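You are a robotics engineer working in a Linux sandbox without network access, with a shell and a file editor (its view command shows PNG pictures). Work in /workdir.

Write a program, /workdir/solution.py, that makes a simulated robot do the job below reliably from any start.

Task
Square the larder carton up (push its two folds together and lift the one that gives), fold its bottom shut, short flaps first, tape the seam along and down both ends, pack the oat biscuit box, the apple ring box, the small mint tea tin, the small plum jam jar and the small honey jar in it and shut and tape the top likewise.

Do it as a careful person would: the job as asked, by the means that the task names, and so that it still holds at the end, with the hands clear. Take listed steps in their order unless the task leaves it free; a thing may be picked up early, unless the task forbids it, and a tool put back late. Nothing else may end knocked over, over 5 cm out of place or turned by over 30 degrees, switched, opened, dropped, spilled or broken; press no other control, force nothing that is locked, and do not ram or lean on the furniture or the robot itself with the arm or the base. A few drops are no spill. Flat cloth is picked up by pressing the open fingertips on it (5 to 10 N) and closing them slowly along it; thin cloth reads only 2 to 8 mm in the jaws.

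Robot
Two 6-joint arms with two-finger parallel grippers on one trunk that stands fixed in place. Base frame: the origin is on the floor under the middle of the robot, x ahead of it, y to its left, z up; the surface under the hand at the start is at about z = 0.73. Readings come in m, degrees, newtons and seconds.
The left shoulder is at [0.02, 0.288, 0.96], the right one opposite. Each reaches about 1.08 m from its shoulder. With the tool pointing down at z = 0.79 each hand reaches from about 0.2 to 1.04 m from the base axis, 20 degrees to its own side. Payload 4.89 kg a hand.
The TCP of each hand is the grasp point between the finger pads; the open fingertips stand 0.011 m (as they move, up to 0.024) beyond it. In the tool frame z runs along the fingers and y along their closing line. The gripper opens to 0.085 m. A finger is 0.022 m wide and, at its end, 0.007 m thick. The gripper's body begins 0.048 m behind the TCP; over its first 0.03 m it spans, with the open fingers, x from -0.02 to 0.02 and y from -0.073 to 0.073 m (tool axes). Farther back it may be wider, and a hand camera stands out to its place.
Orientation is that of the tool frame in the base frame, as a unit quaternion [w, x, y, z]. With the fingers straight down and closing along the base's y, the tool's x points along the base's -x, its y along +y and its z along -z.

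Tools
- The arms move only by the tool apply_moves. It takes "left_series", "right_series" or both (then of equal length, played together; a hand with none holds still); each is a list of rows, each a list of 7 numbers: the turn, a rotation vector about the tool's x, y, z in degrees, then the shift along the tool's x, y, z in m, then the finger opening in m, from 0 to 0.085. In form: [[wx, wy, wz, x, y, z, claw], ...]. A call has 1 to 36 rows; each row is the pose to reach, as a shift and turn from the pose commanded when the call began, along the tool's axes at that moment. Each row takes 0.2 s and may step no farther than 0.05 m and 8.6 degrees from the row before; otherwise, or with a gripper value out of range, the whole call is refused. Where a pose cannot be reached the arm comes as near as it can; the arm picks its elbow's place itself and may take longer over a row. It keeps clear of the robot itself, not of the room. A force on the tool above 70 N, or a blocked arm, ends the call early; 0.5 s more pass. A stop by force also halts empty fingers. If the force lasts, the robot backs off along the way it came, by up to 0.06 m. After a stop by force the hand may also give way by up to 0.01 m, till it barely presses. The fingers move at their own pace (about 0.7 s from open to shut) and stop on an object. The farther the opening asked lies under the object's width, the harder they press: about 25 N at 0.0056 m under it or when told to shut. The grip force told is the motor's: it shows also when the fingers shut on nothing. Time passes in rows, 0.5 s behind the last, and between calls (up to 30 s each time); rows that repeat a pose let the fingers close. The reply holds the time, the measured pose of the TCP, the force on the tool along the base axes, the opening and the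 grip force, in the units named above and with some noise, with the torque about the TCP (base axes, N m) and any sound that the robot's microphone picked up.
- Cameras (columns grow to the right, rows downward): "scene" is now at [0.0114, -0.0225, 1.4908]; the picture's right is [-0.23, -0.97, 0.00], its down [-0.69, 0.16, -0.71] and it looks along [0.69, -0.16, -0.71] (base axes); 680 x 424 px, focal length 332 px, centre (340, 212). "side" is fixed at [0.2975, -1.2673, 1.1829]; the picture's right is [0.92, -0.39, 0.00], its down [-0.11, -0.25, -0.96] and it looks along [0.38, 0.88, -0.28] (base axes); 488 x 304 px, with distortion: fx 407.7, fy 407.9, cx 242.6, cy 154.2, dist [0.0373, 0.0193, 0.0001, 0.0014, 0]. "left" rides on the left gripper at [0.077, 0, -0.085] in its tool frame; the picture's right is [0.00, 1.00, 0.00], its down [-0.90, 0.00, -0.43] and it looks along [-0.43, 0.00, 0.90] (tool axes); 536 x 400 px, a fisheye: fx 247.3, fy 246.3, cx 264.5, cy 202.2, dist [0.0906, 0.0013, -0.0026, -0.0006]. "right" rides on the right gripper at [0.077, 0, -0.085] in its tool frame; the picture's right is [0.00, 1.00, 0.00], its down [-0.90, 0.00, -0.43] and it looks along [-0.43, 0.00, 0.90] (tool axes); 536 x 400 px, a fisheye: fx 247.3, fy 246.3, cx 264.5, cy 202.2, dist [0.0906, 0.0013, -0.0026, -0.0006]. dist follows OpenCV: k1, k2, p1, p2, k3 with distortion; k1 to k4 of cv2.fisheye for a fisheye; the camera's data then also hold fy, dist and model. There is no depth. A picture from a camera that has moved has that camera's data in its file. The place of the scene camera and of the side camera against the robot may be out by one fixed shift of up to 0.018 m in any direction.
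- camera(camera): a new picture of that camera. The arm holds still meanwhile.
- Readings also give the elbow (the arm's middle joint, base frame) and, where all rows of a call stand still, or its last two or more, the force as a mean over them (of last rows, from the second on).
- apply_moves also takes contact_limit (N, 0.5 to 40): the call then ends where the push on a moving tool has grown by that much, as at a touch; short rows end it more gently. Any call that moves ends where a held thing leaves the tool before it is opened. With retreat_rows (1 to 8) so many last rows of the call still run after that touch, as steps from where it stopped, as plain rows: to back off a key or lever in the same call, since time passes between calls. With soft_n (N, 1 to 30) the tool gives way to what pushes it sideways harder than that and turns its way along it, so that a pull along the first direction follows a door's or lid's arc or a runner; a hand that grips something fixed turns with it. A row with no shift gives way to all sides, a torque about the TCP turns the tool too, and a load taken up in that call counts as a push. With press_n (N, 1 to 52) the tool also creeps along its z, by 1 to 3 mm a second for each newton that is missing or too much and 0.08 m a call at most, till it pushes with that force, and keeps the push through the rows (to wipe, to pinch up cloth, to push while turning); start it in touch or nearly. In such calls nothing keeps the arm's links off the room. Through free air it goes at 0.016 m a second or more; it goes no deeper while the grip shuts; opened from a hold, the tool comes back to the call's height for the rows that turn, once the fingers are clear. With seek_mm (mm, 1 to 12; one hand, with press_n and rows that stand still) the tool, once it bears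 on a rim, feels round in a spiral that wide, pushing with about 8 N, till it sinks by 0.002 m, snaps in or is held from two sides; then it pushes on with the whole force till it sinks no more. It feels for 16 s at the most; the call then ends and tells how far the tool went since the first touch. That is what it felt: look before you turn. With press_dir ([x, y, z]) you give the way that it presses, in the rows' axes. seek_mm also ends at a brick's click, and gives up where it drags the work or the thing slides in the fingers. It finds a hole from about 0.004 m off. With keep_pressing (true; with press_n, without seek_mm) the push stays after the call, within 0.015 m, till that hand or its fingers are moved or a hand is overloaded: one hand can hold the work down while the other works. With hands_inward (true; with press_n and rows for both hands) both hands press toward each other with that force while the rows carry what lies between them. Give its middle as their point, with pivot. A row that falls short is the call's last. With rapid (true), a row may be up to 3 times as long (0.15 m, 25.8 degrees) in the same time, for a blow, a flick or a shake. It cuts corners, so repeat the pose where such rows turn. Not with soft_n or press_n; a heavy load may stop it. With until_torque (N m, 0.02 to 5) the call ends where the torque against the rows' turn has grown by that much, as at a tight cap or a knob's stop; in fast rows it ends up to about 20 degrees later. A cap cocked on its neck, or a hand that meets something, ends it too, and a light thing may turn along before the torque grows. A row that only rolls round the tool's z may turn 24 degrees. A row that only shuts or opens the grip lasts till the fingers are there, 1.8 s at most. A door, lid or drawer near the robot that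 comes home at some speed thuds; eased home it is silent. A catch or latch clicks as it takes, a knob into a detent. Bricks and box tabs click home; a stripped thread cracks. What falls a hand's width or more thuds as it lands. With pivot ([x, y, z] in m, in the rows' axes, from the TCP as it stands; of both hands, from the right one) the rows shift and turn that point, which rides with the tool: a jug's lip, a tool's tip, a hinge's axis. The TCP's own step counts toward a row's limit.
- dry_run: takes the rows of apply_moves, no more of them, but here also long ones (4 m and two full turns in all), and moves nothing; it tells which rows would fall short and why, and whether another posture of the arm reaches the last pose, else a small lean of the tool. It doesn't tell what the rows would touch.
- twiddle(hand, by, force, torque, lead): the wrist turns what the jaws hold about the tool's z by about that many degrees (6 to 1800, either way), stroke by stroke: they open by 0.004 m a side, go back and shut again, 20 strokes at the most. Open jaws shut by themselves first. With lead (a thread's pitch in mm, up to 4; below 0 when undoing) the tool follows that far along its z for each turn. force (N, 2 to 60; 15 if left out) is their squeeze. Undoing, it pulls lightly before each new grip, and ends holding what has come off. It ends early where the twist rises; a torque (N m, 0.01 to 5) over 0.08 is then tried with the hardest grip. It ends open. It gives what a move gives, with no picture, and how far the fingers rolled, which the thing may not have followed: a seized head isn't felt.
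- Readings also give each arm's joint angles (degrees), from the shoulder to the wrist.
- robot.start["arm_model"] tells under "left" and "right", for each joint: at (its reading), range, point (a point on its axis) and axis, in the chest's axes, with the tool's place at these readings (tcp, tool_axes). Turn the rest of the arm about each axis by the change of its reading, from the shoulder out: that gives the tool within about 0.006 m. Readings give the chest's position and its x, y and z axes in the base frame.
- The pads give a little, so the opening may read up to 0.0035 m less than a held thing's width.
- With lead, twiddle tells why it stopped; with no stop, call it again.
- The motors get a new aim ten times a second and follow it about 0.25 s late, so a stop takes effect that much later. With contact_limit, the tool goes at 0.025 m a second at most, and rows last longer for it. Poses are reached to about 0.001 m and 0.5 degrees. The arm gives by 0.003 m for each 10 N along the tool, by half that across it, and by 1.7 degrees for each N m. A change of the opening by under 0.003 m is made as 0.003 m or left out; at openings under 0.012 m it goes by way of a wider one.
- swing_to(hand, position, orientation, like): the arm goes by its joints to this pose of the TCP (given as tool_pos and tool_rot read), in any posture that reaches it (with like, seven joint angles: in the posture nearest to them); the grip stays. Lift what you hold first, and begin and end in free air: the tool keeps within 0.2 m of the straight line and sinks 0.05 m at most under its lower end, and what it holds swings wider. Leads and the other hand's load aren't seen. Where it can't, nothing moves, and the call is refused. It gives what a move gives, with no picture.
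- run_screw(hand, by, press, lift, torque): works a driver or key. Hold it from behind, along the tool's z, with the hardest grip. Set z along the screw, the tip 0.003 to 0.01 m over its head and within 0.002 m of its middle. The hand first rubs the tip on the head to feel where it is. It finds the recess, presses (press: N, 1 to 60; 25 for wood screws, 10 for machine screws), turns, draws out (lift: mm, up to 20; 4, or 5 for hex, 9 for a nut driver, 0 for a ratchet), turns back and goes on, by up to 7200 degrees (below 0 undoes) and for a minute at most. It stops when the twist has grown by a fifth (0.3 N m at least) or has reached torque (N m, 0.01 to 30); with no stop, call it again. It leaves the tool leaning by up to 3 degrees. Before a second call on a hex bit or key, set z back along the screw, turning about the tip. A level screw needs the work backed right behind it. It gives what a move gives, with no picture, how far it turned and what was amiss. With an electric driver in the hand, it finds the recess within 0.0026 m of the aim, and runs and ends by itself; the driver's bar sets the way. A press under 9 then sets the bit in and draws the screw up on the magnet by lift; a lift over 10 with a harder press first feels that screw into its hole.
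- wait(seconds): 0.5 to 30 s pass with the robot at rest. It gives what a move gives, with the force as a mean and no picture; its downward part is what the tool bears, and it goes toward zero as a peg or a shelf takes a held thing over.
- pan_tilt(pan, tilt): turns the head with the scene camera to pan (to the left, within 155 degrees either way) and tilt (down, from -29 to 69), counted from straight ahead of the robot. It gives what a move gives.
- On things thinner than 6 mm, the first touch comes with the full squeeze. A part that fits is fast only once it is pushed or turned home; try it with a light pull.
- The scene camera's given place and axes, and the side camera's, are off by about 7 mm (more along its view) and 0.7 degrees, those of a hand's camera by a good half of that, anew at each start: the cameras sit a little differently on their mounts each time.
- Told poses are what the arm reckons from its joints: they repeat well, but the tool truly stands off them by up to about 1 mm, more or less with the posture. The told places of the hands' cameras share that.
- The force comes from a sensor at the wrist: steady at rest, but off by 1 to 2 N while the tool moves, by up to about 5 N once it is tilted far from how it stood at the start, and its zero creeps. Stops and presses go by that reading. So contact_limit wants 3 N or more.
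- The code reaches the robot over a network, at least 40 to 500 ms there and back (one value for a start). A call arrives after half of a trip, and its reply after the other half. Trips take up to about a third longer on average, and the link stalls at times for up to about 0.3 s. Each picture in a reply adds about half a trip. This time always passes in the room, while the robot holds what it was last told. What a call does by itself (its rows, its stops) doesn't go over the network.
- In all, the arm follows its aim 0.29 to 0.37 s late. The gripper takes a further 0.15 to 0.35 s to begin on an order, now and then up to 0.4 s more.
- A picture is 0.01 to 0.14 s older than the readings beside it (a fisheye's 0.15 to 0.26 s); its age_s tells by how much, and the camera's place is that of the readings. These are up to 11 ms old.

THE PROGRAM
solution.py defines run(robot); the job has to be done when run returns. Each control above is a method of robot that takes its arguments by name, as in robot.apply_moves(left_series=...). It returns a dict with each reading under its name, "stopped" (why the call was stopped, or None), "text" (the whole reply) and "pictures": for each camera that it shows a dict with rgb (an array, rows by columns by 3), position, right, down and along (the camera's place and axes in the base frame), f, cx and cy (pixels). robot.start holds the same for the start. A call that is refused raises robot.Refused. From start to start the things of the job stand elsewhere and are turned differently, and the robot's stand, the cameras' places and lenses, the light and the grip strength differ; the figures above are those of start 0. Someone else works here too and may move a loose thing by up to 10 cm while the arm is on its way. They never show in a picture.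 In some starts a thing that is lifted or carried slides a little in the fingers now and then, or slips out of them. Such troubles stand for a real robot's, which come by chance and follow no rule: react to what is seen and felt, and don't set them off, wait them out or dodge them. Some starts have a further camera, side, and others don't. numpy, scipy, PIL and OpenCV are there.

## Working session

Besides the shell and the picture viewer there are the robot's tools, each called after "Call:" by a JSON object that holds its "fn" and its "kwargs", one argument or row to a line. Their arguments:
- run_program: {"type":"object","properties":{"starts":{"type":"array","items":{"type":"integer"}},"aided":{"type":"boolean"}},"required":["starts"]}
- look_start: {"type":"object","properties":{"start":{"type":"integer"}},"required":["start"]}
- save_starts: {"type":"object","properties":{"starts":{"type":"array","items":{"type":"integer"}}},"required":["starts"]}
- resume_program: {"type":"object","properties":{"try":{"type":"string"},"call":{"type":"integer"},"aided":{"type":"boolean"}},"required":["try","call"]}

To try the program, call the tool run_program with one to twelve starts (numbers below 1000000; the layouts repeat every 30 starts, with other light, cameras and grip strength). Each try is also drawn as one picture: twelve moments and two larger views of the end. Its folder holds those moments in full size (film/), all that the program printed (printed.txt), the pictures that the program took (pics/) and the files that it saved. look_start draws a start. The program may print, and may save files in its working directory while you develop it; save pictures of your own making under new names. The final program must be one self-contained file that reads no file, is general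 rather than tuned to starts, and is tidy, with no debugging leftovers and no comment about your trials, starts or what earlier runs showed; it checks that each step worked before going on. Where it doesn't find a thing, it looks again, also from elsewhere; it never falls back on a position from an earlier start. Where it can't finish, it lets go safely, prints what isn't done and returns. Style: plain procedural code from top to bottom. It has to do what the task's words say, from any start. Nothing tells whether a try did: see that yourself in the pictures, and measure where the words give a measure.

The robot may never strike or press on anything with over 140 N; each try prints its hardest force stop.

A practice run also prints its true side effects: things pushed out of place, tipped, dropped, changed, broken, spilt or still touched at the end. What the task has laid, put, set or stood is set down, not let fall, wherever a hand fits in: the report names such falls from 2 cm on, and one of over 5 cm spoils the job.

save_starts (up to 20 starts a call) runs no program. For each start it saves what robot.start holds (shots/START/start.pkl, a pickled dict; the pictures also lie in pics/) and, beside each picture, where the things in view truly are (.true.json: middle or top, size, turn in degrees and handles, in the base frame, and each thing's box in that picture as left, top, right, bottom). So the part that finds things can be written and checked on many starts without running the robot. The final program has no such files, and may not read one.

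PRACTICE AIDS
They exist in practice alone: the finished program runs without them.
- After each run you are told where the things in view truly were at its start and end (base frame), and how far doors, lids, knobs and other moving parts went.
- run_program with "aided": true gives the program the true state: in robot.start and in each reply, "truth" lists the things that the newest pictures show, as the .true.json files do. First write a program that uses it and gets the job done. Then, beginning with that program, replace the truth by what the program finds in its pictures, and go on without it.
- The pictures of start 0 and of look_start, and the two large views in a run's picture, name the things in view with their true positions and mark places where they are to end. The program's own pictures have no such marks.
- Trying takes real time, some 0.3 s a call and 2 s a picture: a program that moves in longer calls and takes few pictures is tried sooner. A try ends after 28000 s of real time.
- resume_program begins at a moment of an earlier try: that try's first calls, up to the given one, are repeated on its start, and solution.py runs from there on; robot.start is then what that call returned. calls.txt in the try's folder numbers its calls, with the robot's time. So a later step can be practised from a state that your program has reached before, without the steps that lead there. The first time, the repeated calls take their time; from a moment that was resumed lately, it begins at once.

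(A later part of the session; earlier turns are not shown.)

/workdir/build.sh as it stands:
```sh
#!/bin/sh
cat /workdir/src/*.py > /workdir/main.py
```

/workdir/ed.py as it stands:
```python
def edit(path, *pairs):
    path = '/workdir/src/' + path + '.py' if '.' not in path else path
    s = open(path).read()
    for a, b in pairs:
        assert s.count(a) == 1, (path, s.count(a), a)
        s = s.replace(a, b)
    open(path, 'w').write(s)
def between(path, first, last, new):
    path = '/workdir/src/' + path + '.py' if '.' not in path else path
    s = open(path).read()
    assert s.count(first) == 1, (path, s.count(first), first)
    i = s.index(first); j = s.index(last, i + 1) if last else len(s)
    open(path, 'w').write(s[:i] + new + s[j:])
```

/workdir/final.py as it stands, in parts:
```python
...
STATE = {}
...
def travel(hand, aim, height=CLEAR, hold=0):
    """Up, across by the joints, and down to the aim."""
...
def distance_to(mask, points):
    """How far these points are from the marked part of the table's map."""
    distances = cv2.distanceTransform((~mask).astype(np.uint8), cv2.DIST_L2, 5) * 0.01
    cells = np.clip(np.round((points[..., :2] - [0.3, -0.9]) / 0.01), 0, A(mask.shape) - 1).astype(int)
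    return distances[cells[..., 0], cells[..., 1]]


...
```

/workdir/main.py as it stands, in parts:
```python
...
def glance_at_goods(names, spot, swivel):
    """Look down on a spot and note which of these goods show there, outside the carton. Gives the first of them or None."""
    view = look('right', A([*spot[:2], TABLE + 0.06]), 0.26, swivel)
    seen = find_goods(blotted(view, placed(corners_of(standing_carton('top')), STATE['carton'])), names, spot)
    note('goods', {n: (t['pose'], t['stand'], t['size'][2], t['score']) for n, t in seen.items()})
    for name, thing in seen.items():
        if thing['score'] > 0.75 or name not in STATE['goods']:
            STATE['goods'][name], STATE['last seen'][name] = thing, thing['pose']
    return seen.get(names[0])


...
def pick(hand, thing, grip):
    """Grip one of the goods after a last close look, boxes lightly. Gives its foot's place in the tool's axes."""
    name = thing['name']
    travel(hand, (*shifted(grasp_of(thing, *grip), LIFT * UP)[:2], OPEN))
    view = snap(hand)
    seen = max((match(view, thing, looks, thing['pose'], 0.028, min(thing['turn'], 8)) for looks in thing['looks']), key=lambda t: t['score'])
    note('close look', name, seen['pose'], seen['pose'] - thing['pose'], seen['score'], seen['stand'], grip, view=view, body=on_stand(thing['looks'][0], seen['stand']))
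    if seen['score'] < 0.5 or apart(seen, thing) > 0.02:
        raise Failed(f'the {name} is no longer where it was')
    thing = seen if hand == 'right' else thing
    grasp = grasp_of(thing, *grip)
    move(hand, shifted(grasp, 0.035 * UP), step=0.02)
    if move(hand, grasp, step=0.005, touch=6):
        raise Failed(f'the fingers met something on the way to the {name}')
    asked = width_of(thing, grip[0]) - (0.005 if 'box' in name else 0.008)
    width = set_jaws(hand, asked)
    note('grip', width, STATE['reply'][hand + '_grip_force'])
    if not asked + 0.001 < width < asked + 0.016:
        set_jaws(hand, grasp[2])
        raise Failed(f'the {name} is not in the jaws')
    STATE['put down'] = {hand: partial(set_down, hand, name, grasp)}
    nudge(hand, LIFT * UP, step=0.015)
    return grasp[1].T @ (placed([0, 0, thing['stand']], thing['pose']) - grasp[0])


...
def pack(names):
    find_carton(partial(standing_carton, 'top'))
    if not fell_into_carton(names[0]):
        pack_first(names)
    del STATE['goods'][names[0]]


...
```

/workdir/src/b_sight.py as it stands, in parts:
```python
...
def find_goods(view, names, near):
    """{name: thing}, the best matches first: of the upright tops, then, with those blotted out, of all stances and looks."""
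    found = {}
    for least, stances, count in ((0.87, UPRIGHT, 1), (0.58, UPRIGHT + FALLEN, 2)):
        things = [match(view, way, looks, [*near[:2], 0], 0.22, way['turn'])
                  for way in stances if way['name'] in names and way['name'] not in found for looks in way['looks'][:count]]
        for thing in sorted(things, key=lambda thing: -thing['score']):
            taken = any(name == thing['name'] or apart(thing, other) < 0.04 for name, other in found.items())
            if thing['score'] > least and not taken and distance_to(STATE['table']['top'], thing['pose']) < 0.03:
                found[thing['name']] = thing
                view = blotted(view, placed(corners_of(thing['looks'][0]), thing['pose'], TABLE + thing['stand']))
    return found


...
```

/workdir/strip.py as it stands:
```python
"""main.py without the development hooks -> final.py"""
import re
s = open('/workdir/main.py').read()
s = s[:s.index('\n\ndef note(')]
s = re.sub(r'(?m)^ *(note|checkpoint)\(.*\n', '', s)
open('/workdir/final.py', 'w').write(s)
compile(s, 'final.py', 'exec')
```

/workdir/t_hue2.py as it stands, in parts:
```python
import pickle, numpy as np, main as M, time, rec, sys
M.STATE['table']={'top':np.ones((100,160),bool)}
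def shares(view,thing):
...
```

View /tmp/v.png

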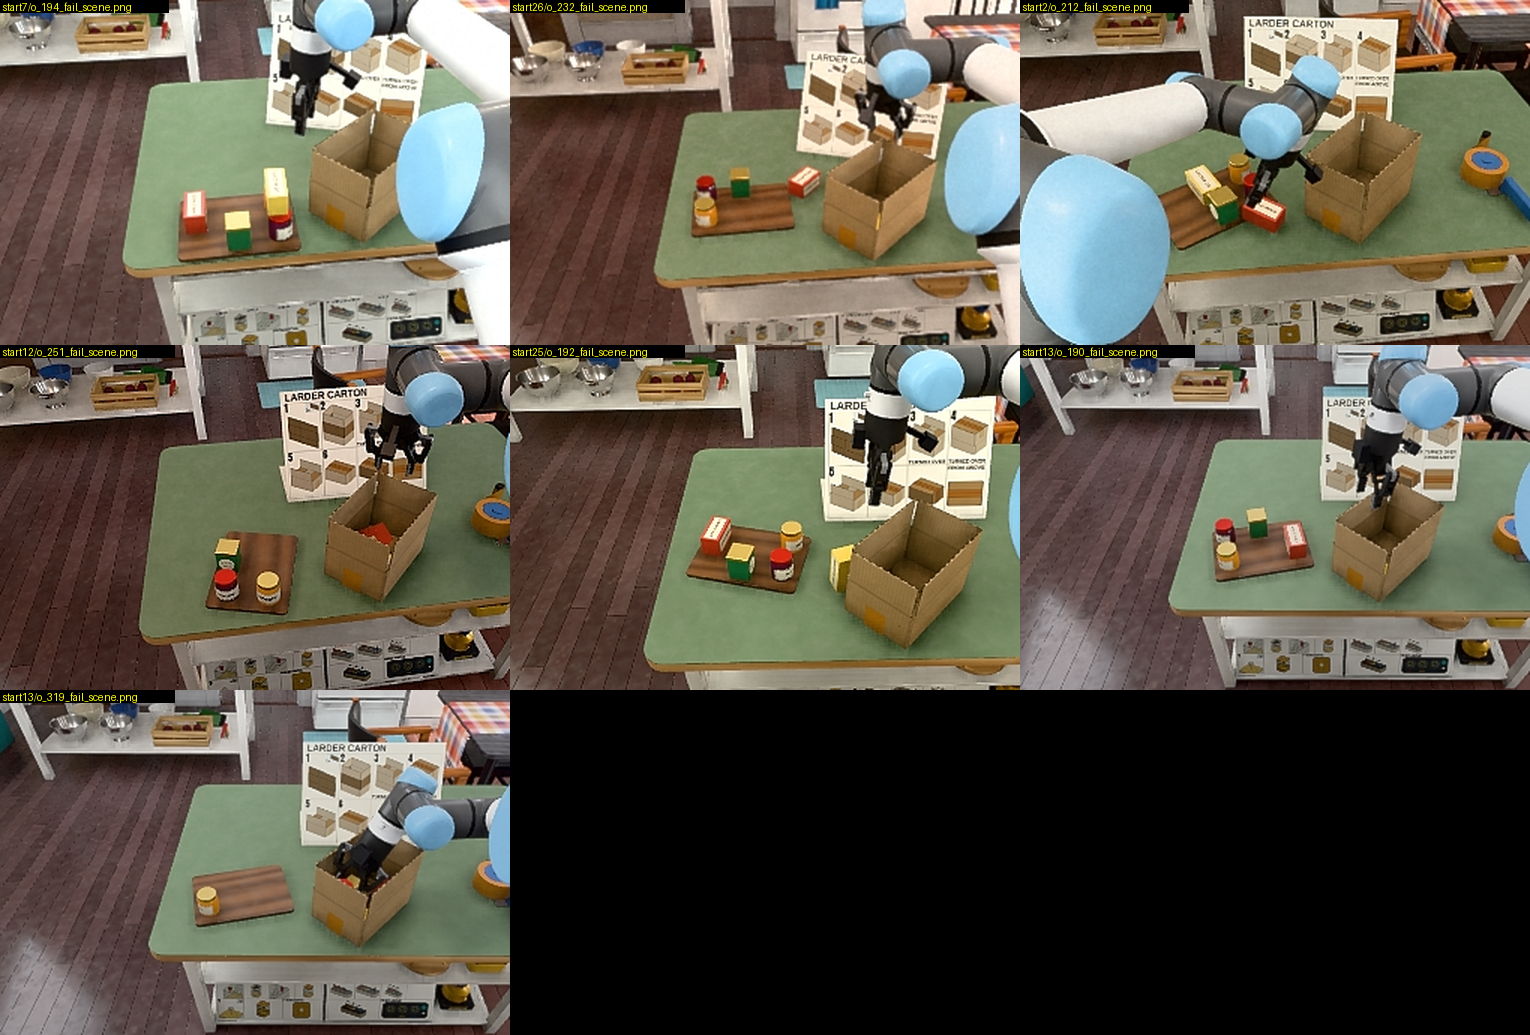

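```bash
cd /workdir; for k in 13 6; do grep -B5 -A12 "FAILED.*fingers met" runs/063_start$k/log.txt | grep -v "truth [a-z]*f=" | cut -c1-170; echo; done; tail -22 runs/063_start13/log.txt | cut -c1-170; grep -B4 -A2 "FAILED.*fingers met" runs/062_start19/log.txt | cut -c1-170
```

```text
  #200 706s carton: [0.7289 -0.1912 -44.3] 0.9132 
  #202 710s goods: {apple:([0.7793 0.0395 11.7] 0.01 0.05 0.8578), honey:([0.7153 0.208 0] 0.01 0.062 0.7682)} 
  #204 734s close look: apple ring box [0.7792 0.0398 12.0] [-0.0002 0.0003 0.2723] 0.9603 0.01 (180 12 0 0.02) 
     truth apple ring box [0.779, 0.04, 0.765] -168.0
FAILED at #206 pack the apple ring box: Failed('the fingers met something on the way to the apple ring box') @pack:1398 pack_first:1388 pick:1288
     moved ple ring box by [-0.01 0.062 0] to [0.769, 0.102, 0.765] -172.0 0
  #213 753s carton: [0.7292 -0.1911 -44.3] 0.9116 
  #215 758s goods: {honey:([0.7151 0.2081 0] 0.01 0.062 0.7036), mint :([0.7852 0.0959 8.3] 0.01 0.068 0.6701)} 
  #218 784s goods: {plum :([0.8083 0.2291 0] 0.01 0.062 1.0), honey:([0.7148 0.2102 0] 0.01 0.062 0.9943), mint :([0.8394 0.1443 11.6] 0.01 0.068 0.8536)} 
  #221 816s goods: {plum :([0.8094 0.2306 -0] 0.01 0.062 1.0), mint :([0.8416 0.1443 11.4] 0.01 0.068 0.9964), honey:([0.7159 0.2103 -0] 0.01 0.062 0.9534), apple:([0.770
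  #223 835s goods: {apple:([0.7693 0.1018 6.9] 0.01 0.05 0.9036), mint :([0.8403 0.1442 11.7] 0.01 0.068 0.8961), honey:([0.7145 0.2095 0] 0.01 0.062 0.9995)} 
  #225 848s close look: apple ring box [0.7696 0.1023 6.8] [0.0003 0.0004 -0.1435] 0.9149 0.01 (180 12 0 0.02) 
     truth apple ring box [0.769, 0.102, 0.765] -173.0
  #228 854s grip: 0.0444 18.9 
  #233 872s set: apple ring box True [-0.0029 -0.0021 0.0002] [-0.1 0.3 1.3] 

  #218 757s carton: [0.7179 -0.1588 -44.1] 0.9316 
  #220 762s goods: {mint :([0.9317 0.1811 -36.9] 0.01 0.068 0.9875), apple:([0.813 0.16 -37.3] 0.01 0.05 0.8392), plum :([0.975 0.2611 0] 0.01 0.062 0.6)} 
  #224 788s close look: apple ring box [0.8153 0.1648 -38.6] [0.0023 0.0049 -1.3] 0.9025 0.01 (180 0 0 0.02) 
     truth apple ring box [0.813, 0.161, 0.765] 142.0
FAILED at #226 pack the apple ring box: Failed('the fingers met something on the way to the apple ring box') @pack:1398 pack_first:1391 make_way:1371 <genexpr>:1371 move_
     moved ple ring box by [0.027 0.014 0] to [0.84, 0.175, 0.765] 143.0 0
  #233 807s carton: [0.7172 -0.1586 -43.8] 0.9365 
  #235 812s goods: {mint :([0.932 0.1814 -36.5] 0.01 0.068 0.9877), apple:([0.8402 0.1739 -37.4] 0.01 0.05 0.9766), plum :([0.9751 0.2608 0] 0.01 0.062 0.5813)} 
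  #239 841s close look: apple ring box [0.8423 0.1786 -37.7] [0.0021 0.0048 -0.271] 0.9088 0.01 (180 0 0 0.02) 
     truth apple ring box [0.84, 0.175, 0.765] 143.0
  #242 847s grip: 0.0445 15.1 
  DROPPED apple ring box left [0.824 0.155 0.881]
FAILED at #244 pack the apple ring box: Failed('test drop') @pack:1398 pack_first:1391 make_way:1371 <genexpr>:1371 move_to_bare_table:1360 set_down:1310 move:214 play:21
     moved ple ring box by [-0.013 -0.013 0] to [0.827, 0.162, 0.765] 142.0 0

  DROPPED plum jam jar right [0.797 0.229 0.863]
FAILED at #280 pack the plum jam jar: Failed('test drop') @pack:1398 pack_first:1388 pick:1296 nudge:218 move:214 play:21
     truth fbf=90 ftf=1 lbf=90 ltf=-1 lw=89 [0.783, -0.135, 0.782] -44.0 90
  #287 1023s carton: [0.7293 -0.1915 -44.3] 0.912 
     truth bbf=90 btf=-0 bw=91 ftf=1 ltf=-1 lw=89 rbf=90 rtf=0 rw=89 [0.783, -0.135, 0.782] -44.0 90
  #289 1028s goods: {plum :([0.8042 0.2318 -0] 0.01 0.062 0.9813), honey:([0.7138 0.21 -0] 0.01 0.062 0.9082)} 
  #291 1036s close look: plum jam jar [0.8034 0.2324 0] [-0.0008 0.0006 0] 1.0 0.01 (210 24 0 0.02) 
     truth small plum jam jar [0.803, 0.232, 0.771] -163.0
  #294 1042s grip: 0.0512 28.8 
FAILED at #297 pack the plum jam jar: Failed('the plum jam jar met something on the way into the carton') @pack:1398 pack_first:1388 put_in_carton:1334
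     moved plum jam jar by [-0.103 -0.358 0.043] to [0.7, -0.126, 0.814] -56.0 13
     truth bbf=90 btf=-0 bw=91 fbf=90 ftf=1 lbf=90 ltf=-1 lw=89 rtf=0 [0.783, -0.135, 0.782] -44.0 90
     moved plum jam jar by [0.101 0.36 -0.043] to [0.801, 0.234, 0.771] -162.0 0
  #308 1086s carton: [0.7292 -0.1915 -44.2] 0.9139 
     truth bbf=90 btf=-0 bw=91 ftf=1 ltf=-1 lw=89 rbf=90 rtf=0 rw=89 [0.783, -0.135, 0.782] -44.0 90
  #310 1092s goods: {plum :([0.8018 0.2343 0] 0.01 0.062 0.9805), honey:([0.7139 0.2102 -0] 0.01 0.062 0.9184)} 
  #312 1099s close look: plum jam jar [0.801 0.2343 0] [-0.0007 0.0001 0] 0.9998 0.01 (210 24 0 0.02) 
     truth small plum jam jar [0.801, 0.234, 0.771] -162.0
  #315 1105s grip: 0.0508 29.6 
FAILED at #318 pack the plum jam jar: Failed('the plum jam jar met something on the way into the carton') @pack:1398 pack_first:1388 put_in_carton:1334
     moved plum jam jar by [-0.102 -0.361 0.044] to [0.699, -0.127, 0.815] -56.0 13
     truth bbf=90 btf=-0 bw=91 fbf=90 ftf=1 lbf=90 ltf=-1 lw=89 rtf=0 [0.783, -0.135, 0.782] -44.0 90
     truth bbf=90 btf=0 bw=90 ftf=1 ltf=0 lw=90 rbf=90 rtf=-0 rw=90 [0.792, -0.214, 0.782] -45.0 90
  #263 968s goods: {plum :([0.7962 0.0243 0] 0.01 0.062 1.0), mint :([0.7963 0.1147 -9.5] 0.01 0.068 0.9949), honey:([0.8901 0.0094 0] 0.01 0.062 0.9816)} 
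  #265 973s close look: mint tea tin [0.7966 0.1158 -8.9] [0.0003 0.0011 0.6945] 0.9739 0.01 (90 -8 0 0.02) 
     truth small mint tea tin [0.795, 0.115, 0.774] -9.0
FAILED at #267 pack the mint tea tin: Failed('the fingers met something on the way to the mint tea tin') @pack:1370 pack_first:1360 pick:1266
     moved mint tea tin by [0.061 0.003 0] to [0.856, 0.118, 0.774] -11.0 0
     truth bbf=90 fbf=90 ftf=1 lbf=90 ltf=0 lw=90 rbf=90 [0.792, -0.214, 0.782] -45.0 90
```

```bash
cd /workdir; python - <<'E'
from ed import *
edit('b_sight', ("""            if thing['score'] > least and not taken and distance_to(STATE['table']['top'], thing['pose']) < 0.03:""",
"""            if thing['score'] > least and not taken and distance_to(STATE['table']['top'] & ~STATE['table']['leaflet'], thing['pose']) < 0.03:"""))
edit('f_pack',
("if thing['score'] > 0.75 or name not in STATE['goods']:", "if thing['score'] > 0.75 or thing['coloured'] and name not in STATE['goods']:"),
("""    name = thing['name']
    travel(hand, (*shifted""", """    name = thing['name']
    STATE['goods'].pop(name, None)
    travel(hand, (*shifted"""),
("    del STATE['goods'][names[0]]\n", "    STATE['goods'].pop(names[0], None)\n"))
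edit('t_hue2.py', ("{'top':np.ones((100,160),bool)}", "{'top':np.ones((100,160),bool),'leaflet':np.zeros((100,160),bool)}"))
E
./build.sh; python fake.py 3 6; python strip.py; cp final.py solution.py; python -m pyflakes solution.py 2>&1 | head; grep -n "note(\|checkpoint" solution.py; wc -l solution.py
```

```text
--- 3 work [  0.84  -0.17 -46.  ] t=1357 cpu=12 10
--- 6 work [  0.74  -0.17 -45.  ] t=1350 cpu=10 10
python3.13: No module named pyflakes
1465 solution.py
```

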